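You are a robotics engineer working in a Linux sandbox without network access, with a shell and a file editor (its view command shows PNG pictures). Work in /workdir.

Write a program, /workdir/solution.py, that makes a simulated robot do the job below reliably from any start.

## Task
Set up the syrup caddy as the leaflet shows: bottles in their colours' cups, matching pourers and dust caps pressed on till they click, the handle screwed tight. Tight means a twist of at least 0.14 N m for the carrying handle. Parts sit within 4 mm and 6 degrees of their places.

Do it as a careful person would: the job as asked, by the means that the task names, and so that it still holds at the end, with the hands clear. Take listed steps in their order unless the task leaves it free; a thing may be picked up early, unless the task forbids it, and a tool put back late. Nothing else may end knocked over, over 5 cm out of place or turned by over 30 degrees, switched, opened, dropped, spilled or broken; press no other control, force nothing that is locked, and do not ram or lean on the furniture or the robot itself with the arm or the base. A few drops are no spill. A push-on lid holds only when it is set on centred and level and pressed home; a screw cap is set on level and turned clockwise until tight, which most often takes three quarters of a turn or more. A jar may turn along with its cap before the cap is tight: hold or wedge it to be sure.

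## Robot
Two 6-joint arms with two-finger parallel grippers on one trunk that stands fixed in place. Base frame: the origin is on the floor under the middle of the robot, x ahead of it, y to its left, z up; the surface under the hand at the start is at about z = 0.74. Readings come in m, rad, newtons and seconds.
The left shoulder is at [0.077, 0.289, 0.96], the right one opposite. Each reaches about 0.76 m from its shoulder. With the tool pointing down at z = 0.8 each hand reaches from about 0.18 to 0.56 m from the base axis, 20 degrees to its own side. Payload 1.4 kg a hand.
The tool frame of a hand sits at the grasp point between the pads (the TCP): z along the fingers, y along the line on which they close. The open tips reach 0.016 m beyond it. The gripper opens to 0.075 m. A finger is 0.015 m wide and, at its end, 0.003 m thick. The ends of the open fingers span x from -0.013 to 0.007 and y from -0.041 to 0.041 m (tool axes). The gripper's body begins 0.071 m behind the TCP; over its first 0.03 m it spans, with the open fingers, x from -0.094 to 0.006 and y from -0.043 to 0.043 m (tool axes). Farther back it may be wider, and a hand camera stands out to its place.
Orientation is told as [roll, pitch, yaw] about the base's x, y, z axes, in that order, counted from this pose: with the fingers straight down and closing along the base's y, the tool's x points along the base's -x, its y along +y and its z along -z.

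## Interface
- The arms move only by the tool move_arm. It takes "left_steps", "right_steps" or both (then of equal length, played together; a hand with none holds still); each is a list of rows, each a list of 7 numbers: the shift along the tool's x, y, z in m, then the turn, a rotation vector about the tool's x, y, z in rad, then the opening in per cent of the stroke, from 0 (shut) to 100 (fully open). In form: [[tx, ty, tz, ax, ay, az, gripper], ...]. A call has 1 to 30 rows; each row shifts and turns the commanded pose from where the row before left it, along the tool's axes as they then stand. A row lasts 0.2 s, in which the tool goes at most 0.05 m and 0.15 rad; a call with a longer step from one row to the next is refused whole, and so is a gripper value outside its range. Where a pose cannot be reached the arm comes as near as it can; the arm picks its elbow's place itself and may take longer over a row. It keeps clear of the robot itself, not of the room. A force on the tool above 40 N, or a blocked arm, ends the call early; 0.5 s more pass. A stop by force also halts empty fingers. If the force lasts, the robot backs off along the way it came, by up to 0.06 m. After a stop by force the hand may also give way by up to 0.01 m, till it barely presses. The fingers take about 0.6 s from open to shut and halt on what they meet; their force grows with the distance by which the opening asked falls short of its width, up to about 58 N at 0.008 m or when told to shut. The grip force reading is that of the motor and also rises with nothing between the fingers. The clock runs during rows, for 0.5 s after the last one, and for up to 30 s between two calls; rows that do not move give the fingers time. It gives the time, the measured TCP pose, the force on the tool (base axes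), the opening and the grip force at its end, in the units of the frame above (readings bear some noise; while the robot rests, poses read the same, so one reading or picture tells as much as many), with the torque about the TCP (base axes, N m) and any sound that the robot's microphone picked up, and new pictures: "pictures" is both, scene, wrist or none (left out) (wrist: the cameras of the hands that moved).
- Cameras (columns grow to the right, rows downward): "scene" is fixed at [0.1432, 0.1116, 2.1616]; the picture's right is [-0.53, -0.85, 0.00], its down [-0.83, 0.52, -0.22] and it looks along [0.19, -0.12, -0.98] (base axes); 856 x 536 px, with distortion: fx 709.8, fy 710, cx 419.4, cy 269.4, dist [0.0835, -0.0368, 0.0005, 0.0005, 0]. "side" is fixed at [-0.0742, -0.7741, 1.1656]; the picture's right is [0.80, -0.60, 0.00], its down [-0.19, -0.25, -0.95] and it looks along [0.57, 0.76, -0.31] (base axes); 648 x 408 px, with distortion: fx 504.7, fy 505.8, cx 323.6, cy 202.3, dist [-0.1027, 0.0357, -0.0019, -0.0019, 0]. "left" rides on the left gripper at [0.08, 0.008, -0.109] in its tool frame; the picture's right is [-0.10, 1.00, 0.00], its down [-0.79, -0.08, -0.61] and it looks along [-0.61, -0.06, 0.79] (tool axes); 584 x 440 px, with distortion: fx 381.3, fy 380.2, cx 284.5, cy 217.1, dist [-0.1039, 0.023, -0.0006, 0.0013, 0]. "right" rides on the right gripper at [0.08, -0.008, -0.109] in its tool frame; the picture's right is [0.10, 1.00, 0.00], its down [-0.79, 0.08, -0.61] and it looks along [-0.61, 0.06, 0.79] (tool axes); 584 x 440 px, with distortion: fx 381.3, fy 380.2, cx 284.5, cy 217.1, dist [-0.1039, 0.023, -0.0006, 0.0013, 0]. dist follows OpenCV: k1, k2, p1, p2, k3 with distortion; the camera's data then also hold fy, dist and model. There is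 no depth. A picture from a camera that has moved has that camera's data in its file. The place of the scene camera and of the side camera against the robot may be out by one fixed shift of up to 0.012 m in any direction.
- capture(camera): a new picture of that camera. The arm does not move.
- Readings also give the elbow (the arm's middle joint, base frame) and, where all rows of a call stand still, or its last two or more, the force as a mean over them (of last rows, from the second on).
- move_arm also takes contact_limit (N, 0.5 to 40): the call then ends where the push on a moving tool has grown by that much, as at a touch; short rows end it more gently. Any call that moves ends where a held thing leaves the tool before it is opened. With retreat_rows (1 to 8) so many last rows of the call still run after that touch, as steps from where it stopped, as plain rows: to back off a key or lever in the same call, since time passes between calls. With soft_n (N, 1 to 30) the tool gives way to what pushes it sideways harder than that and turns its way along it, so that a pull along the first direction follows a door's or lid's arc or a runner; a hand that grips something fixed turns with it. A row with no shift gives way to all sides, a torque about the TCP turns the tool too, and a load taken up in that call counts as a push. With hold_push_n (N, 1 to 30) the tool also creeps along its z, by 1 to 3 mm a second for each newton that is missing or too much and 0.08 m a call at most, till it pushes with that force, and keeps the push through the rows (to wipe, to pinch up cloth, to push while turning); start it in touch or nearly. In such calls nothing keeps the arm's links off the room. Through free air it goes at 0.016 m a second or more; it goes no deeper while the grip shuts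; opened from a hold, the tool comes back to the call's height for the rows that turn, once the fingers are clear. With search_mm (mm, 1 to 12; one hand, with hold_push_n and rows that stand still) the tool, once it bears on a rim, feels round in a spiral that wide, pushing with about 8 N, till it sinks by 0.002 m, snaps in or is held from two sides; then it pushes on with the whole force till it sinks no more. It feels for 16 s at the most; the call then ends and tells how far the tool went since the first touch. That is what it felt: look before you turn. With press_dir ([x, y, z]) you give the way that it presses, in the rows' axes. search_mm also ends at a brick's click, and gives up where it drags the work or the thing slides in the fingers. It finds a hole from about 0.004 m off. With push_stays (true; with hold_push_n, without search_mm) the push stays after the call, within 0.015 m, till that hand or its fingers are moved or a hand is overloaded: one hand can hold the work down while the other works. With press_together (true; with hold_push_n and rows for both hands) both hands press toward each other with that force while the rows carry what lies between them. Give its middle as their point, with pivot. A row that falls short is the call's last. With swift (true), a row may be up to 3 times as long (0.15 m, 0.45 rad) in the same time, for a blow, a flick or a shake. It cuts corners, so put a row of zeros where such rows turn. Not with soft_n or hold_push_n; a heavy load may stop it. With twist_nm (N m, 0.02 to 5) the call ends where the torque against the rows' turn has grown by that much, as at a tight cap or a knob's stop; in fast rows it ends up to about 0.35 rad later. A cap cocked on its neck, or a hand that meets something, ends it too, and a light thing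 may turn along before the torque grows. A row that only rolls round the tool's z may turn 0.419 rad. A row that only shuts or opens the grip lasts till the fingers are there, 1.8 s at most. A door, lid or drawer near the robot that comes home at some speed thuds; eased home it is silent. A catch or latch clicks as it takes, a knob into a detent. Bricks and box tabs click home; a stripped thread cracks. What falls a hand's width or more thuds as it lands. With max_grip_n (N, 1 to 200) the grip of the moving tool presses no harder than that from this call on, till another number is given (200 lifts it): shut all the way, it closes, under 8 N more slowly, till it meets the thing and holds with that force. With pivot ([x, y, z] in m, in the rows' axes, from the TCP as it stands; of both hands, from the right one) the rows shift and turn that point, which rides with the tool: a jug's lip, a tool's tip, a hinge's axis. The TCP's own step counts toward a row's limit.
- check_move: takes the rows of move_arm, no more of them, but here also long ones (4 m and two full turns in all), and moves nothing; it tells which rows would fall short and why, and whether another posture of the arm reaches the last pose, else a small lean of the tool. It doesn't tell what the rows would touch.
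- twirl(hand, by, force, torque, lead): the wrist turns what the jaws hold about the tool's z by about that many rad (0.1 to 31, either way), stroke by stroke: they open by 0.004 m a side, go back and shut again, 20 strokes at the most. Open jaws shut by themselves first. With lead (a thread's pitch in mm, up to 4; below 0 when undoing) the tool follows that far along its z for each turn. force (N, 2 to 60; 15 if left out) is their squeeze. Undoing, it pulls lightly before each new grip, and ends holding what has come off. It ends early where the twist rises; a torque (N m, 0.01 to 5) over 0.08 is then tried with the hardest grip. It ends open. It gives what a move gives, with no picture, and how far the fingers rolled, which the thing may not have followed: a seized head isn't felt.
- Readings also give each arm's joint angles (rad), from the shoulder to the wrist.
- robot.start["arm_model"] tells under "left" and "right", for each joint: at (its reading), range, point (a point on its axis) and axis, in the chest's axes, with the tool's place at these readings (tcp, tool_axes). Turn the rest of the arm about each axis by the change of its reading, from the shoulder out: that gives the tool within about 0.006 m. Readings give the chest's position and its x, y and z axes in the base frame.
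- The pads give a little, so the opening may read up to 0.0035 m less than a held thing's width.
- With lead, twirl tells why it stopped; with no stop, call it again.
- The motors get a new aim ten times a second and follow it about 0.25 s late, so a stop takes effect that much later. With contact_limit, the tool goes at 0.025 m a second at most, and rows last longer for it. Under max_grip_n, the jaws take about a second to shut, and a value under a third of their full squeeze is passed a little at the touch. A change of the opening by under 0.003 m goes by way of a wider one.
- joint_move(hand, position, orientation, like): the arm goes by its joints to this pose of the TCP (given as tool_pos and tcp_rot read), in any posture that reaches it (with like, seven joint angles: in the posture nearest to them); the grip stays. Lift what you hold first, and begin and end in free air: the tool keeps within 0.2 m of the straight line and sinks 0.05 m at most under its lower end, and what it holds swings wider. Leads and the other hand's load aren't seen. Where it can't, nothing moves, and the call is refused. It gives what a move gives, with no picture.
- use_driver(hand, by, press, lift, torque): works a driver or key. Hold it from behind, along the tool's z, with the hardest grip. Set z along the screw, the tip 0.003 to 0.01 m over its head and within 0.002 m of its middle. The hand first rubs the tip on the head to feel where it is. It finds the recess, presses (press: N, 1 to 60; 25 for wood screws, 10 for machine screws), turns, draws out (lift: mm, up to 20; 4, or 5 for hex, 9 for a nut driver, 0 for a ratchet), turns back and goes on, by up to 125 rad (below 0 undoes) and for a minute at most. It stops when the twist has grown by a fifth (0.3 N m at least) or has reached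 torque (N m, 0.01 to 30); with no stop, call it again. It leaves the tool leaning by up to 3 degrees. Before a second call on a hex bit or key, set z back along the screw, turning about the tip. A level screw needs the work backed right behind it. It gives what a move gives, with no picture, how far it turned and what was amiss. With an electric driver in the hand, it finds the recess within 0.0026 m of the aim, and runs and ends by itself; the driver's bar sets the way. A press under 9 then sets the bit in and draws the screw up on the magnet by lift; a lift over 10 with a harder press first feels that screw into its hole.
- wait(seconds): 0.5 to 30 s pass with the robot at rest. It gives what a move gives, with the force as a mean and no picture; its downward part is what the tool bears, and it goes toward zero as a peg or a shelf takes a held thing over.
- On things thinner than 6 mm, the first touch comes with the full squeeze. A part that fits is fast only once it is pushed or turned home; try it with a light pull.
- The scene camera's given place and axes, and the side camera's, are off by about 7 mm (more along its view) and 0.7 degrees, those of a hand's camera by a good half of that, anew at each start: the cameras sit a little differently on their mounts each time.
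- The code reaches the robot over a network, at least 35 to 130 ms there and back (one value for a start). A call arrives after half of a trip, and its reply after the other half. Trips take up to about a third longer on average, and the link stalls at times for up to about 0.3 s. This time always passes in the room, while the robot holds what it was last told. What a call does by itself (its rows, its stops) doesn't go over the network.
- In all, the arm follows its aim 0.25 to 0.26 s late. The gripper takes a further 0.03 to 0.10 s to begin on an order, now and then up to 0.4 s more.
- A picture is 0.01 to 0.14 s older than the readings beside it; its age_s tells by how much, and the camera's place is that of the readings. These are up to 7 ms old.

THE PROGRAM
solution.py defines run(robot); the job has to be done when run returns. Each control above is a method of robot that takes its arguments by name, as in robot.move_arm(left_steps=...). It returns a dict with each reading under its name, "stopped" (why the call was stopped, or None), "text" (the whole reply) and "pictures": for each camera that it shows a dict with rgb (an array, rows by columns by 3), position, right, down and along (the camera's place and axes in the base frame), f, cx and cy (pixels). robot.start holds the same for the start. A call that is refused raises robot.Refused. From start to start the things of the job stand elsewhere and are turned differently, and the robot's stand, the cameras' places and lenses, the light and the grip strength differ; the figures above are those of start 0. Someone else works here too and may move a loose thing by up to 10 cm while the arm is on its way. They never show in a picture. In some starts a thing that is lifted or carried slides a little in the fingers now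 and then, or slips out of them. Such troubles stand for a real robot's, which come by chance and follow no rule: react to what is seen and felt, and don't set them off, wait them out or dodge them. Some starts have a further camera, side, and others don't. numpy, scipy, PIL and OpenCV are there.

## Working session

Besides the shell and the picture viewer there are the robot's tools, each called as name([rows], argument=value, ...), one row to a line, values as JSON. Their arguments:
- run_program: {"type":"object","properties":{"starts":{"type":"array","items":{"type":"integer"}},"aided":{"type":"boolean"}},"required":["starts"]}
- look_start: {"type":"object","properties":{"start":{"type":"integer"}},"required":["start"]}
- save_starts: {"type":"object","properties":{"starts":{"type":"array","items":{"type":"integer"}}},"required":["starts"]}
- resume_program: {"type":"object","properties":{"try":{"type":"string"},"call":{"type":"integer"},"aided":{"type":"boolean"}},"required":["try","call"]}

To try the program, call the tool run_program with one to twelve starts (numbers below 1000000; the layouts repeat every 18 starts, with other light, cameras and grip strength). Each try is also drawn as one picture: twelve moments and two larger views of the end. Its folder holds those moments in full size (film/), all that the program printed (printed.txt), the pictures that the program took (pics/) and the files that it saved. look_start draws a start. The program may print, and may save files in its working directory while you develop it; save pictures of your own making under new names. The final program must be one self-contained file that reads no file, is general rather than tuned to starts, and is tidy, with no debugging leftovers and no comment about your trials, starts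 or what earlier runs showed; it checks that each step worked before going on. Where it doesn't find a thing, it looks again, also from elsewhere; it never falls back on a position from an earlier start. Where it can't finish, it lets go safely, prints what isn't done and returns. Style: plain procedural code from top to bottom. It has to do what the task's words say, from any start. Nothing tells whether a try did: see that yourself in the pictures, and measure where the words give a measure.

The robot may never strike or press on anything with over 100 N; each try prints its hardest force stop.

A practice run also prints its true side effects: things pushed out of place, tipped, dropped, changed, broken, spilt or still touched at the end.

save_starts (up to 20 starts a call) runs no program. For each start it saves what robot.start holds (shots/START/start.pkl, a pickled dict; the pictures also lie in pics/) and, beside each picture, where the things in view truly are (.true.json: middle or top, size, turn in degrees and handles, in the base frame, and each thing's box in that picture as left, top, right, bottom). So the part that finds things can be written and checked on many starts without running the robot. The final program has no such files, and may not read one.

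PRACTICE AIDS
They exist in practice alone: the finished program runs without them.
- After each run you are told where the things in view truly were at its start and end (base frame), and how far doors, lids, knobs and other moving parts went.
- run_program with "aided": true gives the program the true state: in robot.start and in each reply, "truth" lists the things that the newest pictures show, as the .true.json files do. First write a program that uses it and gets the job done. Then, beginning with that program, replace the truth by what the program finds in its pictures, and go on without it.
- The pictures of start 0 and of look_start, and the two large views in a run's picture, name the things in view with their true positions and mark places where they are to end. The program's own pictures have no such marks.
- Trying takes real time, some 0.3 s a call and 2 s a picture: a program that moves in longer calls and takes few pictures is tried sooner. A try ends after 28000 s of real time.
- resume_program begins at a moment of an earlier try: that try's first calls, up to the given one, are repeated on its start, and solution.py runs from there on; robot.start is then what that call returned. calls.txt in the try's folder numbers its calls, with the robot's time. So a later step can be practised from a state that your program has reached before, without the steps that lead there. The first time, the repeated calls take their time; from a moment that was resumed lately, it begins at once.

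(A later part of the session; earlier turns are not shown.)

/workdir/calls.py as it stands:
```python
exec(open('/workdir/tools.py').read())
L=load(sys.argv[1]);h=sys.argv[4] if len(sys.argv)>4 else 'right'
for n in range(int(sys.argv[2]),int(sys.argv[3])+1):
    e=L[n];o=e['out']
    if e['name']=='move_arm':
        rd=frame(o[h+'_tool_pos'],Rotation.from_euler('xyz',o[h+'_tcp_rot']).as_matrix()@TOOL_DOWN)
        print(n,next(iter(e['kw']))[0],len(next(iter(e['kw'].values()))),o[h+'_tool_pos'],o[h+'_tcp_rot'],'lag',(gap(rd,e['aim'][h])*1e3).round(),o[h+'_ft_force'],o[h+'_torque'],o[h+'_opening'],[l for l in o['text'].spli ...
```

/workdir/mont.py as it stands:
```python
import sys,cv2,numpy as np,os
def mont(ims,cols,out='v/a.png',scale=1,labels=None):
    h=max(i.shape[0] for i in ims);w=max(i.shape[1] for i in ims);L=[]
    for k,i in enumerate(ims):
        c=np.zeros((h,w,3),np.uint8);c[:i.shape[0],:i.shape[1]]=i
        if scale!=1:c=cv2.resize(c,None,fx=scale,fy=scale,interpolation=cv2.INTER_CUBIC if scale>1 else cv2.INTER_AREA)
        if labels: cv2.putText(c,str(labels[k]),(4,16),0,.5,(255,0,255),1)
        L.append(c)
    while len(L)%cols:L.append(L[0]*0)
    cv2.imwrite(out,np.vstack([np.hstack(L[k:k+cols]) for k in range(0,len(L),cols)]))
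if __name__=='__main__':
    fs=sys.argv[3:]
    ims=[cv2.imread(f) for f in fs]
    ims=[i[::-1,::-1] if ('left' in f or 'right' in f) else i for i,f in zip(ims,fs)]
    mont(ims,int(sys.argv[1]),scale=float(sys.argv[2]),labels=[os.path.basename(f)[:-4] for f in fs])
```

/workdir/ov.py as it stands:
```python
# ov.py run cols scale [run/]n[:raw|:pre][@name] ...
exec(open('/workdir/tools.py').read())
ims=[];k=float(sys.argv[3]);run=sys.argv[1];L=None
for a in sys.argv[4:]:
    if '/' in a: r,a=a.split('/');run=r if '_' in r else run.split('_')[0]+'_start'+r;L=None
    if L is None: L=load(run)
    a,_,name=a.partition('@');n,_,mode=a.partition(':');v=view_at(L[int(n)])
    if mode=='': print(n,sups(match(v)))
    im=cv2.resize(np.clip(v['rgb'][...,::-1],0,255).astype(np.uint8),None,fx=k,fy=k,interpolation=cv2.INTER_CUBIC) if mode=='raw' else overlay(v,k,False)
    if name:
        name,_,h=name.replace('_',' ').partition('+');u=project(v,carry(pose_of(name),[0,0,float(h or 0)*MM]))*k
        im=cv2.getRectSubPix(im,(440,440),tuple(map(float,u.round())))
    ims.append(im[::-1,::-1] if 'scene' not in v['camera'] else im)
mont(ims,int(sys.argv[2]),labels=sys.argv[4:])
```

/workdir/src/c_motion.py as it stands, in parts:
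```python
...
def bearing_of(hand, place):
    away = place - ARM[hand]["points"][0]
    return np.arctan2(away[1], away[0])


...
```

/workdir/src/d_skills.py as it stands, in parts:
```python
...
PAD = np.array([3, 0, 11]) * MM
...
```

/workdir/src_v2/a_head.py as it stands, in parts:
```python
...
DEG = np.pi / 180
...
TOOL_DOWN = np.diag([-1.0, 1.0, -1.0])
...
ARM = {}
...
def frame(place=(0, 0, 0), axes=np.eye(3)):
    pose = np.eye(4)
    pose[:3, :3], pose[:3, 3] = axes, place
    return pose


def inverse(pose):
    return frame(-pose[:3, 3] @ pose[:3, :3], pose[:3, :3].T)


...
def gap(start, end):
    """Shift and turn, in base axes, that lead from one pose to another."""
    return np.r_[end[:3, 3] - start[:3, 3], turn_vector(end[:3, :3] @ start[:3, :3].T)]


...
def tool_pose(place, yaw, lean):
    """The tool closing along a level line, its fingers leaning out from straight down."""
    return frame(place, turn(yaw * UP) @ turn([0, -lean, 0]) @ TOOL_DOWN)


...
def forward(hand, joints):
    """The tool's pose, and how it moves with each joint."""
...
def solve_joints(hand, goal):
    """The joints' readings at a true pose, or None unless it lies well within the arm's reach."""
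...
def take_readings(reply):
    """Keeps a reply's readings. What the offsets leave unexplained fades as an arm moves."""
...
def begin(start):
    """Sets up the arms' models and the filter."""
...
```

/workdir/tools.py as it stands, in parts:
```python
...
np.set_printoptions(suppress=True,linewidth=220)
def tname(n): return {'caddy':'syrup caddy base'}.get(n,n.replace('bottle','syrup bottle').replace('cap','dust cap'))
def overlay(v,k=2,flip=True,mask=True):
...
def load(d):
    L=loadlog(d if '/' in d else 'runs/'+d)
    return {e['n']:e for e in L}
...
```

View /workdir/v/a.png

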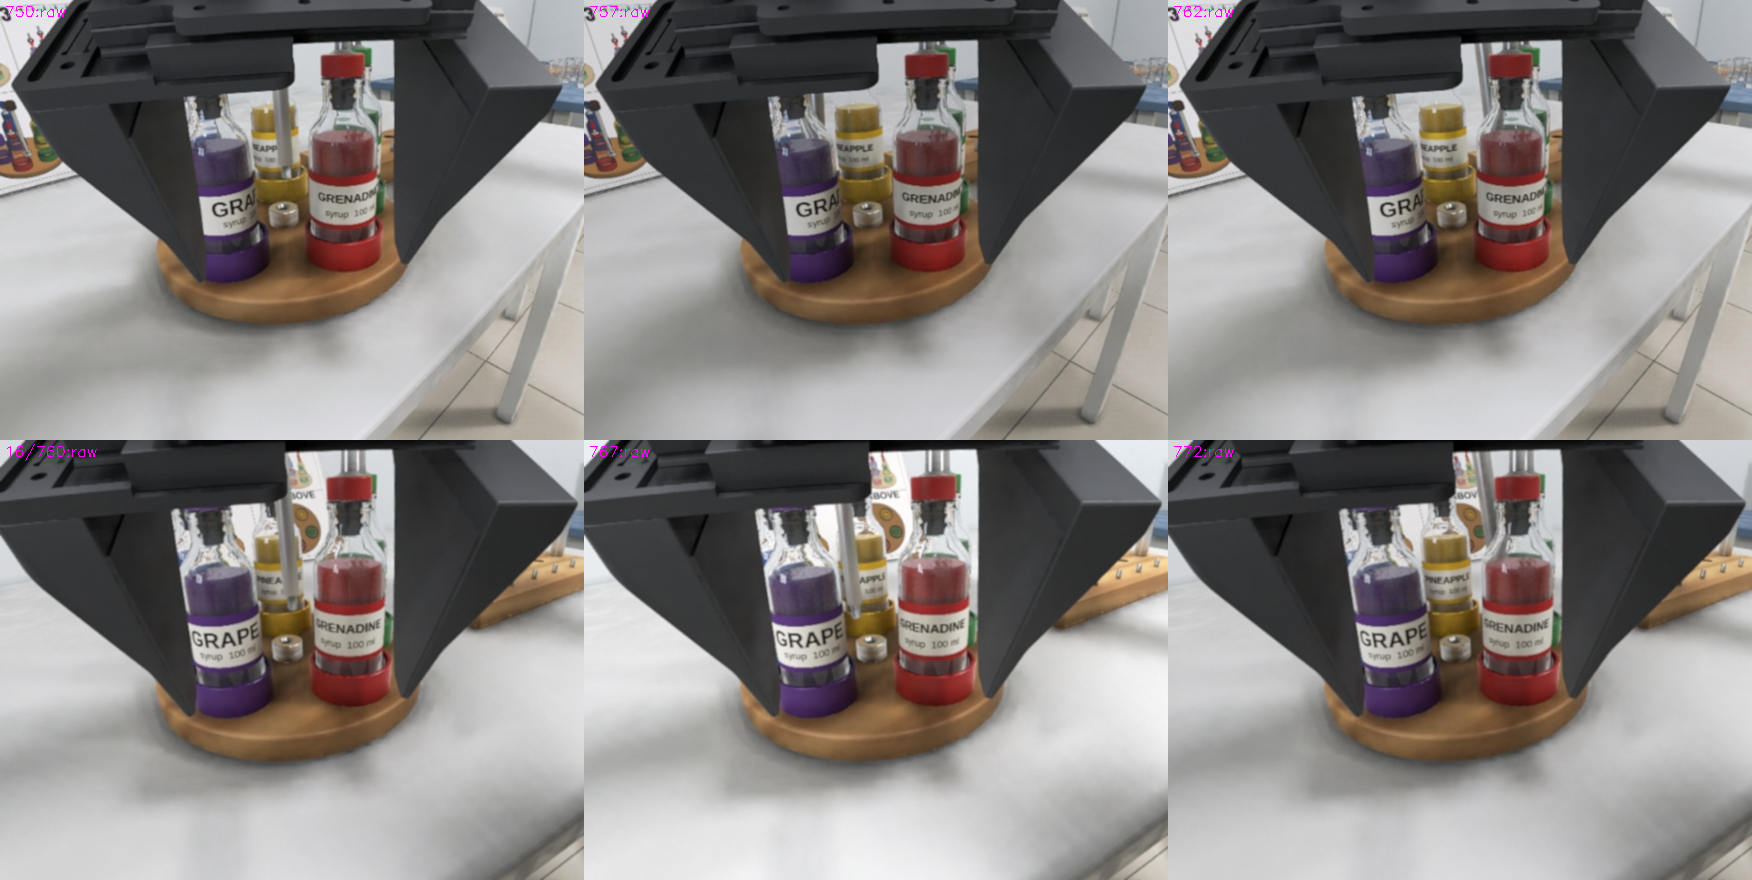

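```bash
cd /workdir && cat > t14.py <<'E'
exec(open('/workdir/tools.py').read())
for r,ns in (('014_start3',(751,752,753,758)),('014_start16',(762,763))):
  L=load(r)
  for n in ns:
    o=L[n]['out'];print(n,o['right_joint angles'],o['right_elbow'],o['left_tool_pos'],o['left_tcp_rot'],o['left_elbow'],[l for l in o['text'].split('\n') if not l.startswith(('left_','right_','chest','time'))])
for s in (5,12,15,17,18,29,7,13,14):
  r=f'014_start{s}';L=load(r);n=int([l for l in open(f'runs/{r}/notes.txt') if 'rod right' in l][2].split()[0])-2;o=L[n]['out'];h='right'
  rd=frame(o[h+'_tool_pos'],Rotation.from_euler('xyz',o[h+'_tcp_rot']).as_matrix()@TOOL_DOWN)
  print(s,(gap(rd,L[n]['aim'][h])*1e3).round(),o['right_tcp_rot'],o['left_tool_pos'],o['left_tcp_rot'])
E
python3 t14.py; ls runs/014_start3 runs/014_start3/film | head -30
```

```text
751 [0.648, 0.574, 0.0, 0.997, 1.129, 1.267, -0.515] [0.1906, -0.2005, 1.1801] [0.2843, 0.1039, 0.8404] [-0.04, -0.422, -0.667] [0.0865, 0.2786, 1.2232] ["right joints allow a turn about the tool's z of: [2.618, -1.571]"]
752 [0.614, 0.82, 0.0, 0.59, 1.408, 1.089, -1.058] [0.2351, -0.1782, 1.1377] [0.2844, 0.1039, 0.8404] [-0.04, -0.422, -0.667] [0.0865, 0.2786, 1.2232] ["right joints allow a turn about the tool's z of: [0.0, -0.873]"]
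753 [0.613, 0.826, 0.0, 0.593, 1.408, 1.07, -1.145] [0.2351, -0.1762, 1.1397] [0.2844, 0.1039, 0.8404] [-0.04, -0.422, -0.667] [0.0865, 0.2786, 1.2232] ["right joints allow a turn about the tool's z of: [0.0, -0.873]"]
758 [0.625, 0.703, 0.0, 0.824, 1.449, 1.091, -1.154] [0.2157, -0.1873, 1.1591] [0.2844, 0.1039, 0.8404] [-0.04, -0.422, -0.667] [0.0865, 0.2786, 1.2232] ["right joints allow a turn about the tool's z of: [0.349, -0.873]"]
762 [0.621, 0.785, 0.0, 0.641, 1.449, 1.075, -0.962] [0.2282, -0.1822, 1.1473] [0.2556, 0.057, 0.8439] [-0.073, -0.461, -0.266] [0.0836, 0.267, 1.2236] ["right joints allow a turn about the tool's z of: [0.175, -1.047]"]
763 [0.621, 0.796, 0.0, 0.641, 1.45, 1.058, -1.052] [0.2296, -0.1773, 1.1455] [0.2556, 0.057, 0.8439] [-0.073, -0.461, -0.266] [0.0836, 0.267, 1.2236] ["right joints allow a turn about the tool's z of: [0.0, -0.873]"]
5 [-1.  1.  0. 10. -3. 12.] [0.018, -0.466, 1.662] [0.2635, 0.1034, 0.8428] [-0.042, -0.473, -0.63]
12 [ 3. -0.  2. 10. -2. 14.] [0.021, -0.516, 1.672] [0.2702, 0.0846, 0.8393] [-0.002, -0.443, -0.534]
15 [-7.  2. -1.  3. -2. 15.] [0.029, -0.508, 1.661] [0.2604, 0.06, 0.8509] [-0.04, -0.536, -0.461]
17 [-1. -1.  5. 16. -1.  1.] [0.075, -0.594, 1.731] [0.3059, 0.1423, 0.8411] [0.004, -0.4, -0.944]
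18 [-3.  2.  2. 15.  0.  7.] [0.066, -0.604, 1.745] [0.2638, 0.1038, 0.8386] [0.0, -0.405, -0.601]
29 [-2.  1.  2.  9.  8.  8.] [0.007, -0.501, 1.714] [0.2618, 0.0598, 0.8454] [-0.035, -0.48, -0.521]
7 [-2. -2.  1.  2. 11.  4.] [0.028, -0.536, 1.77] [0.256, 0.0669, 0.8399] [-0.033, -0.445, -0.344]
13 [-4. -3. -4. -8. 32. -2.] [0.011, -0.609, 1.786] [0.2954, 0.1203, 0.8457] [-0.044, -0.491, -0.738]
14 [ -9.  -2.  -4. -22.  41.   2.] [-0.061, -0.501, 1.825] [0.301, 0.1099, 0.8435] [0.03, -0.457, -0.75]
runs/014_start3:
calls.txt
cp_0.bin
cp_114.bin
cp_12.bin
cp_160.bin
cp_203.bin
cp_21.bin
cp_248.bin
cp_295.bin
cp_343.bin
cp_36.bin
cp_393.bin
cp_4.bin
cp_440.bin
cp_484.bin
cp_531.bin
cp_580.bin
cp_631.bin
cp_678.bin
cp_727.bin
cp_77.bin
cp_871.bin
film
film.png
log.pkl
notes.txt
pics
printed.txt
solution.py
```

```bash
cd /workdir && cat > t14.py <<'E'
exec(open('/workdir/tools.py').read())
rows=[]
for s in (3,16,13,14,7,15,17):
  L=load(f'014_start{s}');begin(L[0]['out']);h='right';ARM[h]['limits']=(ARM[h]['limits'][0]-.5,ARM[h]['limits'][1]+.5)
  for n,e in L.items():
    if n>700 and e['name']=='move_arm' and 'right_steps' in e['kw'] and len(e['kw']['right_steps'])<30:
      take_readings(e['out']);q=solve_joints(h,e['aim'][h]@inverse(ARM[h]['read'])@forward(h,ARM[h]['joints'])[0])
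      if q is not None: rows.append(np.r_[s,n,q,q-ARM[h]['joints']])
R=np.array(rows);R=R[np.argsort(-R[:,5])]
for r in R[:150:5]: print(r.round(3))
E
python3 t14.py;  for s in 15 13; do grep -m1 -B32 "TROUBLE the handle is" runs/014_start$s/notes.txt | grep -v "TRUTH\|turn"| cut -c1-160; grep -A1 "look right" runs/014_start$s/notes.txt | grep -o "Han[0-9]" | tr '\n' ' ';  grep STROKE runs/014_start$s/notes.txt | cut -d' ' -f1,4-| tr '\n' '|'; echo; done; grep "TROUBLE" runs/014_start{7,13,14}/notes.txt
```

```text
[  3.    812.      0.625   0.92    0.382   1.77    1.069  -1.258  -0.002   0.196  -0.414   0.323  -0.01   -0.111]
[ 16.    795.      0.62    0.769   0.676   1.57    1.089  -1.109  -0.005   0.085  -0.19    0.134   0.005  -0.046]
[ 13.    833.      0.582   0.822   0.605   1.496   0.992  -1.12   -0.004  -0.004   0.022   0.018  -0.012   0.001]
[ 13.    861.      0.577   0.787   0.674   1.454   0.964  -1.123  -0.002  -0.002   0.021  -0.026  -0.003   0.008]
[   7.    1071.       0.74     0.837    0.654    1.446    1.823    1.012    0.003   -0.043    0.075   -0.024   -0.006    0.001]
[   7.    1070.       0.739    0.833    0.662    1.441    1.824    1.011    0.004   -0.033    0.063   -0.032   -0.       0.011]
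[ 14.    832.      0.742   0.727   0.716   1.437   1.903   0.951   0.002   0.001   0.016  -0.015   0.002   0.   ]
[  15.    1023.       0.746    0.851    0.62     1.436    1.77     0.709   -0.001   -0.067    0.144   -0.032   -0.024    0.006]
[ 15.    850.      0.711   0.824   0.672   1.433   1.732   0.818   0.011  -0.061   0.127  -0.04    0.002   0.012]
[  7.    961.      0.736   0.81    0.687   1.431   1.815   1.01    0.005  -0.023   0.045  -0.023   0.005  -0.001]
[  7.    889.      0.754   0.801   0.698   1.426   1.837   1.007   0.007  -0.033   0.063  -0.038   0.018   0.003]
[  17.    1072.       0.649    0.546    0.924    1.425    1.289   -0.737    0.001   -0.      -0.025    0.02    -0.004   -0.002]
[   7.    1025.       0.744    0.804    0.703    1.419    1.835    1.007    0.007   -0.034    0.064   -0.037    0.018   -0.   ]
[ 15.    911.      0.726   0.815   0.697   1.415   1.763   0.839   0.007  -0.04    0.074  -0.049   0.009  -0.002]
[  7.    847.      0.744   0.813   0.684   1.41    1.785   0.863   0.006  -0.027   0.061  -0.035   0.008   0.001]
[  7.    981.      0.744   0.788   0.732   1.398   1.84    1.005   0.006  -0.011   0.02   -0.01    0.016  -0.   ]
[  7.    930.      0.748   0.795   0.715   1.39    1.805   0.867   0.006  -0.043   0.08   -0.048   0.018   0.005]
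[  7.    912.      0.739   0.79    0.726   1.383   1.781   0.857   0.002  -0.03    0.063  -0.036   0.004  -0.   ]
[  14.    1113.       0.751    0.768    0.77     1.381    1.884    0.971    0.004    0.012   -0.022    0.013    0.016   -0.005]
[ 17.    785.      0.662   0.678   0.91    1.379   1.24   -0.964  -0.005  -0.024   0.022  -0.002  -0.008  -0.006]
[ 15.    910.      0.734   0.785   0.752   1.377   1.788   0.839   0.008  -0.032   0.057  -0.038   0.025  -0.001]
[ 14.    866.      0.651   0.745   0.745   1.375   1.213  -0.899   0.005   0.001   0.015  -0.026  -0.01   -0.007]
[  14.    1093.       0.743    0.775    0.768    1.373    1.874    0.968    0.001   -0.005    0.012   -0.013    0.001   -0.009]
[ 15.    952.      0.733   0.774   0.761   1.371   1.785   0.832   0.005  -0.039   0.07   -0.044   0.019  -0.002]
[ 17.    803.      0.671   0.698   0.903   1.37    1.249  -0.952  -0.003  -0.016   0.015   0.     -0.004   0.001]
[   7.    1028.       0.686    0.762    0.778    1.366    1.27    -0.936    0.002   -0.027    0.052   -0.011   -0.004   -0.014]
[  7.    965.      0.687   0.746   0.813   1.366   1.264  -0.948   0.003  -0.02    0.033  -0.008  -0.005  -0.013]
[   7.    1011.       0.687    0.744    0.81     1.364    1.262   -0.951    0.003   -0.015    0.025    0.001   -0.005   -0.009]
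[ 17.    877.      0.668   0.688   0.917   1.363   1.244  -0.956  -0.002  -0.024   0.027  -0.009  -0.007  -0.003]
[  7.    987.      0.689   0.755   0.803   1.362   1.259  -0.95    0.003  -0.015   0.023  -0.001  -0.008  -0.016]
832    look right 0.3s bBot4 pBot3 rBot3 Cad8 bCap9 gCap8 rCap9 yCap9 bCup6 pCup4 Han4 bPou9 pPou4 rPou7
832 STROKE 2 20 7.5 0.4
834 settled 2 [ 0.1  0.2  0.8  2.1 -1.1 -0.2]
835 gripped handle 0.0329 [-0.5 -0.2 -0.8 -4.3  2.8  3. ]
853    look right 0.3s bBot4 pBot3 rBot3 Cad8 bCap9 gCap5 rCap9 yCap9 bCup6 pCup4 Han1 bPou9 pPou3 rPou8
853 TROUBLE the handle is not where it was
Han5 Han7 Han6 Han8 Han9 Han8 Han8 Han5 Han4 Han4 Han5 Han3 Han4 Han1 Han1 Han5 Han4 Han4 Han4 Han3 Han1 Han5 Han5 Han0 Han0 788 20 6.4 0.1|811 20 6.5 0.1|832 20 7.5 0.4|869 20 8.1 0.8|889 20 5.7 0.3|915 20 6.7 0.6|936 20 7.0 0.8|957 20 6.3 0.7|985 20 5.8 0.7|1005 20 5.8 0.8|
916 first 72 [-0.3 -0.4  6.3] tilt 0.4 [2.1 1.1 5.1] [-0.06  0.28  0.03]
917 first 64 [-0.1 -0.7  6.4] tilt 0.5 [2.6 0.9 3.5] [-0.05  0.24  0.04]
918 first 56 [-0.1 -0.3  6.4] tilt 0.5 [ 0.  -0.7 -0.5] [0.36 0.2  0.04]
919 first 48 [-0.4 -0.2  6.3] tilt 0.5 [ 1.4 -0.5  2.7] [ 0.3   0.16 -0.01]
920 first 40 [-0.1 -0.4  6.3] tilt 0.4 [-1.7 -2.  -0.6] [0.21 0.04 0.01]
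921 first 32 [-0.1 -0.2  6.5] tilt 0.5 [-0.6 -0.7 -1.6] [0.2  0.19 0.01]
922 first 24 [ 0.7 -0.   6. ] tilt 0.6 [ 0.4 -0.3  0.6] [0.18 0.21 0.04]
923 first 16 [ 1.6 -1.3  6.1] tilt 0.7 [1.2 0.6 3. ] [0.12 0.28 0.04]
924 first 8 [ 1.5 -2.2  6.5] tilt 0.8 [0.  0.5 1.7] [ 0.35 -0.12  0.04]
925 first 0 [ 1.8 -2.7  6.3] tilt 0.8 [-2.5 -0.4 -0.8] [ 0.19 -0.05  0.03]
926 first -8 [ 1.7 -3.   6.1] tilt 0.8 [-1.1 -1.3 -0.3] [0.09 0.1  0.01]
928 pull 0.3 [ 1.2  0.5 -8.6] [  3.3  -1.3   1.2  -1.  -17.7  -6.2]
933    look right 0.3s bBot1 pBot2 rBot4 Cad9 bCap9 gCap9 rCap9 yCap9 bCup9 pCup7 rCup8 Han5 bPou8 rPou7
933 STROKE 0 20 6.7 0.3
937 settled 4 [-0.2 -0.3  0.2  2.4  3.4 -0.1]
938 gripped handle 0.0328 [ 0.4  0.3 -0.  -2.5 -3.4  0.1]
956    look right 0.2s bBot0 pBot0 rBot2 Cad0 bCap0 gCap0 rCap0 yCap0 bCup1 pCup0 rCup0 Han0 bPou0 rPou0
956 TROUBLE the handle is not where it was
Han7 Han6 Han9 Han7 Han9 Han6 Han5 Han4 Han3 Han5 Han5 Han4 Han6 Han4 Han4 Han4 Han4 Han3 Han4 Han5 Han0 Han5 Han0 Han5 Han0 933 20 6.7 0.3|964 20 6.8 0.2|997 20 8.4 0.6|
runs/014_start7/notes.txt:765 TROUBLE something holds the right hand off
runs/014_start7/notes.txt:935 TROUBLE the handle is not where it was
runs/014_start13/notes.txt:229 TROUBLE the left arm stopped: stopped in row 7 (left hand): the held thing left the tool; the commanded pose is now the measured one
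runs/014_start13/notes.txt:815 TROUBLE something holds the right hand off
runs/014_start13/notes.txt:842 TROUBLE something holds the right hand off
runs/014_start13/notes.txt:956 TROUBLE the handle is not where it was
runs/014_start13/notes.txt:989 TROUBLE the handle is not where it was
runs/014_start13/notes.txt:1019 TROUBLE the handle is not where it was
runs/014_start14/notes.txt:758 TROUBLE something holds the right hand off
runs/014_start14/notes.txt:829 TROUBLE the handle's thread has not caught
runs/014_start14/notes.txt:849 TROUBLE the handle has shifted in the fingers
runs/014_start14/notes.txt:1188 TROUBLE the handle is not where it was
```

```bash
cd /workdir && python3 ov.py 014_start15 3 1.1 832 853 905 13/933 956 989; python3 calls.py 014_start13 938 956; python3 calls.py 014_start15 844 853; grep -c . runs/014_start13/notes.txt; python3 - <<'E'
exec(open('/workdir/tools.py').read())
for s in (13,15,7,14,5,12,17,18,29):
  L=load(f'014_start{s}');out=[]
  for n,e in L.items():
    for t in e['out'].get('truth') or []:
        if n>700 and t['name']=='syrup caddy base':
            v=(round(t['centre'][0]*1e3),round(t['centre'][1]*1e3),round(t['yaw']))
            if not out or max(abs(np.subtract(out[-1][1],v)))>1: out.append((n,v))
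  print(s,out)
E
```

```text
832 bBot4 pBot3 rBot3 Cad8 bCap9 gCap8 rCap9 yCap9 bCup6 pCup4 Han4 bPou9 pPou4 rPou7
853 bBot4 pBot3 rBot3 Cad8 bCap9 gCap5 rCap9 yCap9 bCup6 pCup4 Han1 bPou9 pPou3 rPou8
938 r 2 [0.4209, 0.013, 0.9766] [-0.023, -0.396, 1.688] lag [  5.   0.  -5.   4. -12. -16.] [0.3, 0.5, -0.6] [-0.03, 0.1, 0.01] 0.0328 []
939 r 3 [0.4205, 0.0137, 0.9769] [-0.014, -0.398, 1.557] lag [  3.  -1.  -3.  -1. -16. -29.] [1.7, 1.6, 0.7] [0.08, -0.26, 0.04] 0.0328 []
940 r 3 [0.4193, 0.0142, 0.9773] [-0.01, -0.4, 1.41] lag [  3.  -1.  -2.  -5. -13. -23.] [2.6, 1.5, -0.5] [0.22, -0.03, -0.01] 0.0328 []
941 r 3 [0.4185, 0.0144, 0.9779] [-0.004, -0.4, 1.265] lag [  2.  -1.  -2.  -6. -12. -20.] [6.6, 3.3, -0.5] [0.1, 0.61, 0.04] 0.0328 []
942 r 3 [0.418, 0.0151, 0.9777] [0.002, -0.396, 1.119] lag [  2.  -1.  -1.  -3. -14. -16.] [3.6, -0.2, -4.1] [0.34, 0.42, 0.01] 0.0327 []
943 r 3 [0.4179, 0.015, 0.978] [0.011, -0.394, 0.977] lag [  1.  -0.  -1.  -6. -16. -17.] [4.9, 0.5, -2.5] [0.13, 0.36, -0.01] 0.0327 []
944 r 3 [0.4177, 0.0155, 0.9782] [0.016, -0.391, 0.838] lag [  1.  -1.  -1.  -6. -14. -19.] [4.4, -0.2, -5.4] [0.45, 0.22, 0.0] 0.0327 []
945 r 3 [0.4171, 0.0159, 0.9781] [0.019, -0.388, 0.696] lag [  1.  -1.  -0.  -5. -12. -18.] [2.8, -0.4, -8.9] [0.48, 0.08, 0.03] 0.0327 []
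946 r 3 [0.4162, 0.0171, 0.9782] [0.023, -0.382, 0.551] lag [  1.  -1.  -0.  -4. -14. -14.] [0.3, -2.1, -10.2] [0.51, -0.01, 0.06] 0.0327 []
947 r 3 [0.415, 0.0172, 0.9787] [0.026, -0.376, 0.405] lag [  2.  -1.  -1.  -4. -14.  -9.] [6.9, 2.7, -3.0] [0.37, 0.43, 0.05] 0.0327 []
948 r 3 [0.4114, 0.0176, 0.9782] [0.03, -0.358, 0.26] lag [  5.  -1.   0.  -3. -27.  -5.] [0.6, -3.6, -9.0] [0.73, -0.1, -0.03] 0.0327 []
949 r 3 [0.4085, 0.018, 0.9779] [0.031, -0.339, 0.126] lag [  6.  -1.   0.  -2. -35. -11.] [-2.4, -4.2, -10.6] [0.64, -0.07, 0.01] 0.0327 []
950 r 3 [0.4063, 0.0186, 0.9778] [0.033, -0.334, -0.016] lag [  6.  -1.   0.  -6. -25.  -9.] [-2.2, -4.4, -11.9] [0.64, -0.08, 0.02] 0.0327 []
951 r 3 [0.4052, 0.0196, 0.9783] [0.032, -0.323, -0.156] lag [  4.  -1.  -0.  -7. -25.  -8.] [3.1, -0.1, -4.1] [0.79, -0.11, 0.0] 0.0327 []
952 r 2 [0.4047, 0.0201, 0.9781] [0.031, -0.316, -0.156] lag [ 1. -1.  0. -0. -7.  0.] [-1.8, -3.7, -13.2] [0.46, -0.35, -0.04] 0.0327 []
953 r 2 [0.4026, 0.0189, 0.9812] [0.027, -0.313, -0.154] lag [  3.   1.  -3.   3. -11.  -0.] [0.3, 0.3, -0.5] [0.01, -0.01, 0.0] 0.0535 []
954 r 18 [0.4145, 0.0118, 0.984] [-0.012, -0.396, 1.689] lag [ 4.  1. -5.  3. -9. -6.] [-2.6, -0.9, -0.6] [0.02, -0.02, 0.0] 0.0535 []
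844 r 3 [0.4164, 0.0122, 0.9735] [0.041, -0.319, 0.431] lag [  0.  -1.  -0.  -4. -31.  -4.] [1.0, 2.5, 1.2] [-0.01, 0.1, 0.07] 0.0329 []
845 r 3 [0.4167, 0.0128, 0.9731] [0.043, -0.304, 0.29] lag [ -0.  -1.   0.  -2. -33.  -4.] [-3.4, -2.0, 0.1] [0.25, -0.14, 0.04] 0.0329 []
846 r 3 [0.4169, 0.0132, 0.9728] [0.047, -0.291, 0.152] lag [ -0.  -1.   0.  -6. -33.  -6.] [-3.4, -2.3, 0.5] [0.29, -0.07, 0.04] 0.0329 []
847 r 3 [0.4172, 0.0138, 0.973] [0.047, -0.274, 0.011] lag [ -1.  -1.   0.  -6. -36.  -5.] [-3.6, -3.5, -2.0] [0.45, -0.12, 0.03] 0.0329 []
848 r 3 [0.4171, 0.0142, 0.9733] [0.049, -0.262, -0.131] lag [ -0.  -1.  -0. -10. -33.  -3.] [1.4, 1.8, -0.1] [0.4, 0.01, 0.02] 0.0329 []
849 r 3 [0.4263, 0.0156, 0.9758] [0.05, -0.276, -0.103] lag [ -9.  -1.  -2.   1.  14. -28.] [-10.0, -9.3, -2.2] [-0.26, -0.1, -0.02] 0.0331 []
850 r 2 [0.4288, 0.0172, 0.9772] [0.067, -0.278, -0.135] lag [-12.  -3.  -4. -15.  18.  -1.] [-1.5, -1.4, -1.4] [0.0, -0.06, 0.0] 0.0539 []
851 r 18 [0.4233, 0.0127, 0.9812] [-0.042, -0.389, 1.693] lag [-7.  1. -3. -4.  7.  8.] [-2.1, -1.7, -1.0] [0.0, -0.03, -0.01] 0.0539 []
969
13 [(701, (422, 8, -100)), (948, (415, 7, -104)), (949, (411, 7, -106)), (950, (409, 7, -108)), (951, (407, 7, -109)), (976, (405, 6, -110)), (982, (404, 4, -112)), (984, (400, 4, -114)), (985, (395, 5, -117)), (1005, (395, 3, -118)), (1007, (393, 1, -120)), (1009, (391, -1, -121)), (1012, (390, -2, -123)), (1015, (385, -2, -126))]
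15 [(701, (419, 7, -81))]
7 [(701, (417, 13, -74)), (890, (419, 12, -73)), (931, (422, 11, -71)), (1070, (424, 10, -70)), (1090, (422, 9, -71))]
14 [(701, (426, 2, -95)), (1090, (424, 2, -96)), (1111, (422, 2, -97)), (1161, (420, 2, -98)), (1180, (416, 1, -101)), (1182, (410, 2, -104)), (1183, (409, 2, -106))]
5 [(701, (401, 5, -93))]
12 [(701, (417, -1, -85))]
17 [(701, (404, 1, -108))]
18 [(701, (405, 8, -87)), (1032, (407, 7, -88)), (1054, (409, 6, -89))]
29 [(701, (415, -12, -83)), (978, (417, -13, -84)), (1023, (419, -13, -85)), (1045, (421, -14, -87)), (1066, (423, -15, -88)), (1088, (426, -15, -90))]Traceback (most recent call last):
  File "/workdir/ov.py", line 7, in <module>
    a,_,name=a.partition('@');n,_,mode=a.partition(':');v=view_at(L[int(n)])
                                                          ~~~~~~~^^^^^^^^^^^
  File "<string>", line 86, in view_at
  File "<string>", line 84, in set_state
TypeError: a bytes-like object is required, not 'NoneType'
```

View /workdir/v/a.png

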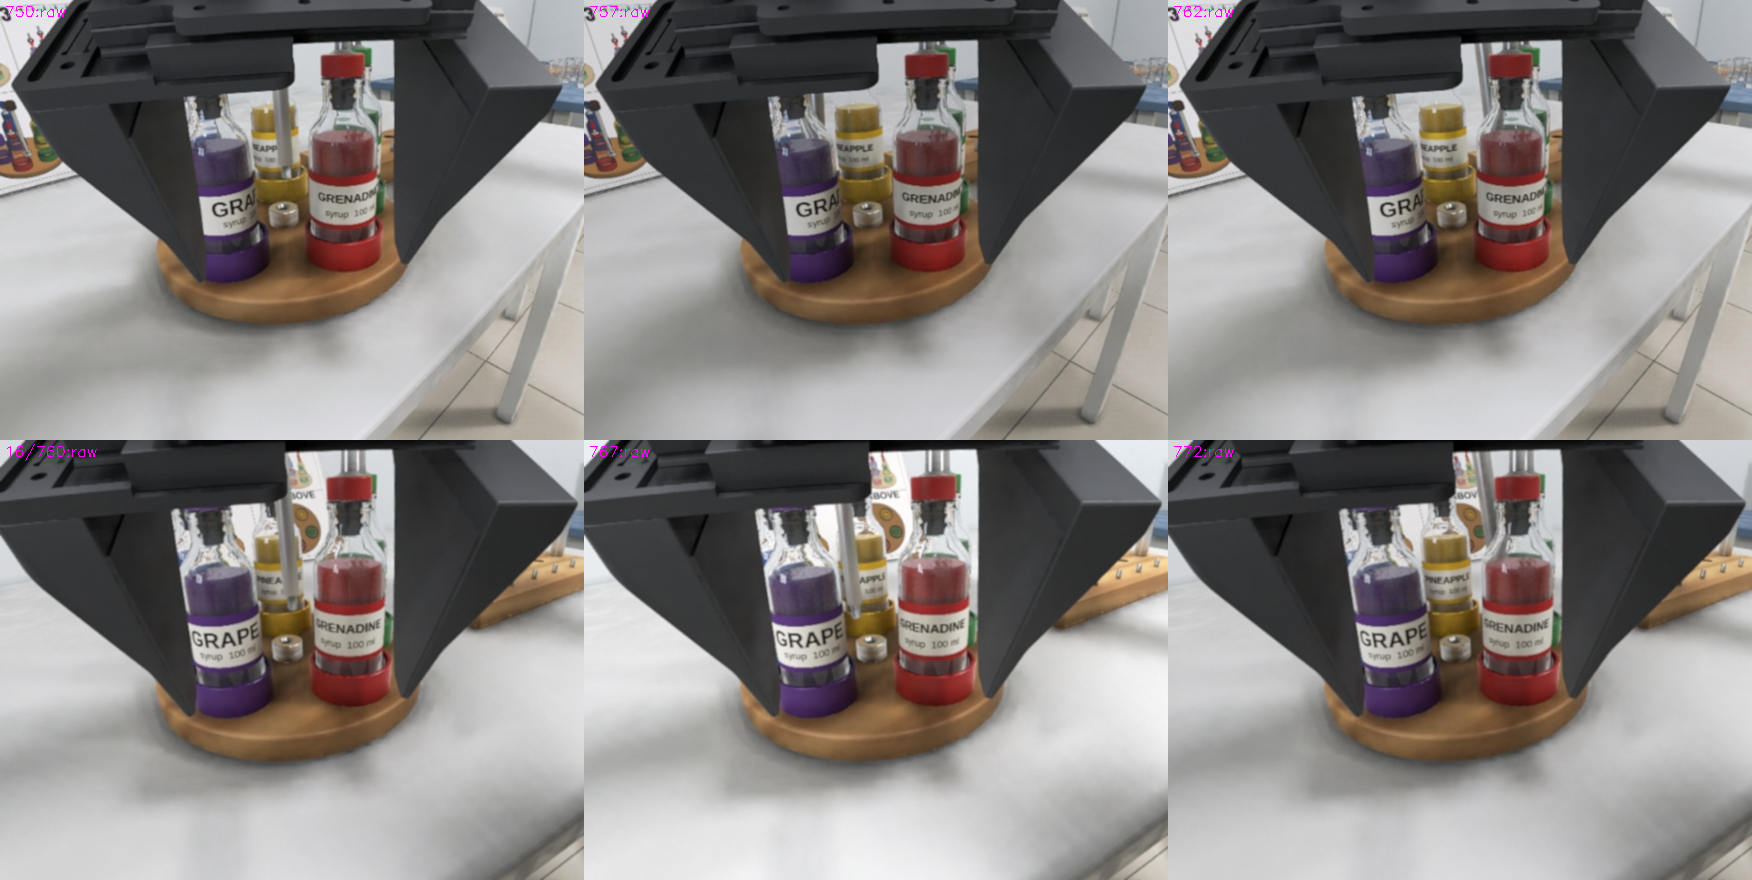

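```bash
cd /workdir && awk '$1>=728 && $1<=765' runs/014_start18/notes.txt | grep "slide\|rod\|in hand\|gripped" | cut -c1-100 | head -14; awk '$1>=758 && $1<=829' runs/014_start14/notes.txt | grep "slide\|rod\|in hand\|gripped\|lower\|pull\|way" | cut -c1-100 | head -44;  python3 ov.py 014_start15 4 1.6 832@handle+190 853@handle+190 853:raw@handle+190 18/736:pre@handle+170  14/758:raw@caddy+60 $(grep "look left" runs/014_start14/notes.txt | awk '$1>770 && $1<830{printf "%s:raw@caddy+60 ",$1}'); cat > t14.py <<'E'
exec(open('/workdir/tools.py').read())
begin(pickle.load(open('shots/0/start.pkl','rb')));h='right';ARM[h]['limits']=(ARM[h]['limits'][0]-.3,ARM[h]['limits'][1]+.3)
for x in (.38,.40,.42):
 for lean in (20,30,40):
  p=np.array([x,0,.74+.030+.188]);o=[]
  for sw in (-55,-45,-30,0,30,45,55):
    q=solve_joints(h,tool_pose(p,bearing_of(h,p)+sw*DEG,lean*DEG)@frame(-PAD));o.append('--' if q is None else '%.2f/%.2f'%(q[2],q[3]))
  print(x,lean,*o)
E
python3 t14.py
```

```text
731    slide -1.5 02200221000000000000
731 rod right camera [ 0.  -0.4] [105. 168.] 0.64 0.48
733 rod left camera [1.4 0.6] [15. 66.] 0.42 0.28
733    in hand [ 4.3 -0.2 10. ] -35.3
736    slide 7.5 01220012100000000000
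736 rod right camera [0. 0.] [114. 168.] 0.63 0.42
738 rod left camera [0.  0.4] [15. 87.] 0.42 0.31
738    in hand [ 9.  -0.3 15.7] -35.2
758    in hand [ 1.3  0.2 10.9] -23.0
761 way left 0 [[0.25, 0.42, 1.03]]
762 way right 0 [[0.363, -0.048, 1.03], [0.25, -0.42, 1.03], [0.25, -0.42, 1.03]]
765 way left 0 [[0.289, 0.11, 0.84]]
768 way right 0.13 [[0.258, -0.419, 1.08], [0.316, -0.055, 1.097], [0.386, -0.022, 1.059], [0.415, -
771    slide 0.0 01311221000000000000
771 rod right camera [0.8 0. ] [ 54. 168.] 0.55 0.49
773    in hand [ 1.1  0.2 10.8] -22.2
777    slide 0.0 01210011211010000000
777 rod right camera [-1.2  0. ] [ 48. 168.] 0.46 0.43
779 rod left camera [19.6 15.8] [15. 57.] 0.5 0.43
779    in hand [ 1.   0.2 11. ] -21.4
782    slide 0.0 01310011221100000000
782 rod right camera [13.2 11.8] [ 45. 168.] 0.49 0.48
784 rod left camera [10.6 15.4] [15. 69.] 0.5 0.44
784    in hand [ 0.9  0.2 10.9] -20.5
792   lower [-3.   0.2 12.4] tilt 0.4 push 1.8 F [ 1.   1.5 -0.6] lag [ 1.5  3.4 -2.4  4.5 -6.2 -2. 
793   lower [-3.7 -0.3 11.6] tilt 0.6 push 0.4 F [ 0.7  1.5 -1.1] lag [  2.1   4.3  -2.7   7.7 -11.2
794   lower [-2.1 -0.2 10.1] tilt 0.4 push 0.0 F [ 1.3  0.7 -1.1] lag [  2.    4.1  -2.5   9.8 -12.7
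795   lower [-1.8  0.7  8.2] tilt 0.4 push 0.1 F [ 1.8  1.  -1. ] lag [  2.5   3.6  -1.7  11.1 -15.7
796   lower [ 2.2 -0.   7.4] tilt 0.3 push 0.6 F [ 2.2  1.7 -0.5] lag [ 1.1  3.3 -2.2  6.2 -8.5 -4.6
797   lower [1.3 0.2 6.5] tilt 0.2 push 1.0 F [ 1.7  1.1 -0.1] lag [ 1.   3.3 -2.5  4.8 -8.2 -4.8] 0
798   lower [0.1 0.5 5.5] tilt 0.2 push -0.4 F [ 2.9  1.9 -1.4] lag [ 2.   3.5 -2.6  3.3 -7.  -7.1] 
799   lower [3.  0.6 6.7] tilt 0.5 push -2.2 F [-2.8 -1.7 -3.2] lag [ 0.8  2.2 -5.   0.9 -1.4 -4.4] 
800   lower [ 0.4 -1.   3.8] tilt 0.1 push -1.0 F [-0.9  0.3 -2.1] lag [ 0.5  3.3 -3.2  3.9 -3.7 -1.
801   lower [-1.6 -1.1  1.5] tilt 0.3 push 0.7 F [ 1.8  1.9 -0.4] lag [ 1.1  3.9 -2.   8.1 -7.2  0.4
802   lower [-1.7 -0.1 -0.4] tilt 0.3 push 0.6 F [ 2.5  1.4 -0.5] lag [ 1.8  3.6 -1.2 10.4 -8.7  0.2
803   lower [-1.4 -0.  -1.6] tilt 0.3 push 0.6 F [ 2.3  0.5 -0.5] lag [  1.9   3.4  -1.2  12.7 -10.3
804   lower [ 0.3 -0.2 -1.8] tilt 0.1 push 0.0 F [ 2.   2.  -1.1] lag [ 1.7  3.4 -2.2 11.  -6.8  3.1
805   lower [ 0.5 -0.5 -2.7] tilt 0.1 push -0.4 F [ 1.6  1.4 -1.5] lag [ 1.4  3.5 -2.5 11.3 -5.9  5.
806   lower [ 1.4  0.4 -1.4] tilt 0.2 push -0.6 F [-1.7 -1.5 -1.7] lag [ 1.   2.8 -5.   9.5 -4.3  2.
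807   lower [-0.1 -0.4 -2.7] tilt 0.1 push 0.0 F [ 0.2  0.  -1.1] lag [ 1.   3.4 -4.8 11.1 -6.5  3.1
808   lower [-1.   0.2 -4.7] tilt 0.1 push 1.7 F [1.9 1.6 0.6] lag [ 1.7  3.4 -4.  11.6 -7.9  2.6] 0
809   lower [-1.1  0.1 -4.9] tilt 0.1 push 3.5 F [1.7 1.7 2.4] lag [ 2.2  3.7 -5.  11.8 -8.   2.8] 0
810   lower [-1.2 -0.6 -5.9] tilt 0.0 push 2.6 F [-2.2 -2.   1.5] lag [ 1.7  3.2 -7.   1.5  0.9  2.2
811   lower [-1.5 -0.7 -6.4] tilt 0.3 push 10.1 F [0.7 0.9 9. ] lag [ 0.4  1.8 -9.6 -5.9  4.6  2.2] 
811 way left 0 [[0.25, 0.42, 1.03]]
828 pull 3.1 [-0.1 -0.2 -2.1] [ 0.9  2.5 -3.1  4.2 -2.3  1.9]
829 pull 7.5 [-0.4 -0.6 -1.9] [ 0.3  2.1 -4.6 -0.9 -5.5  1.6]
832 bBot4 pBot3 rBot3 Cad8 bCap9 gCap8 rCap9 yCap9 bCup6 pCup4 Han4 bPou9 pPou4 rPou7
853 bBot4 pBot3 rBot3 Cad8 bCap9 gCap5 rCap9 yCap9 bCup6 pCup4 Han1 bPou9 pPou3 rPou8
0.38 20 1.10/1.26 1.15/1.20 1.20/1.12 1.24/1.05 1.20/1.12 1.15/1.20 1.10/1.26
0.38 30 1.29/1.10 1.37/0.99 1.47/0.86 1.54/0.76 1.47/0.86 1.37/0.99 1.29/1.10
0.38 40 1.45/0.94 1.57/0.78 1.70/0.61 1.80/0.48 1.70/0.61 1.57/0.78 1.45/0.94
0.4 20 0.98/1.31 1.03/1.24 1.09/1.16 1.14/1.09 1.09/1.16 1.03/1.24 0.98/1.31
0.4 30 1.19/1.13 1.28/1.02 1.38/0.89 1.46/0.78 1.38/0.89 1.28/1.02 1.19/1.13
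0.4 40 1.37/0.96 1.50/0.80 1.63/0.62 1.73/0.49 1.63/0.62 1.50/0.80 1.37/0.96
0.42 20 0.82/1.37 0.89/1.30 0.96/1.21 1.02/1.13 0.96/1.21 0.89/1.30 0.82/1.37
0.42 30 1.08/1.17 1.18/1.05 1.29/0.91 1.37/0.81 1.29/0.91 1.18/1.05 1.08/1.17
0.42 40 1.28/0.99 1.41/0.82 1.55/0.64 1.66/0.50 1.55/0.64 1.41/0.82 1.28/0.99
```

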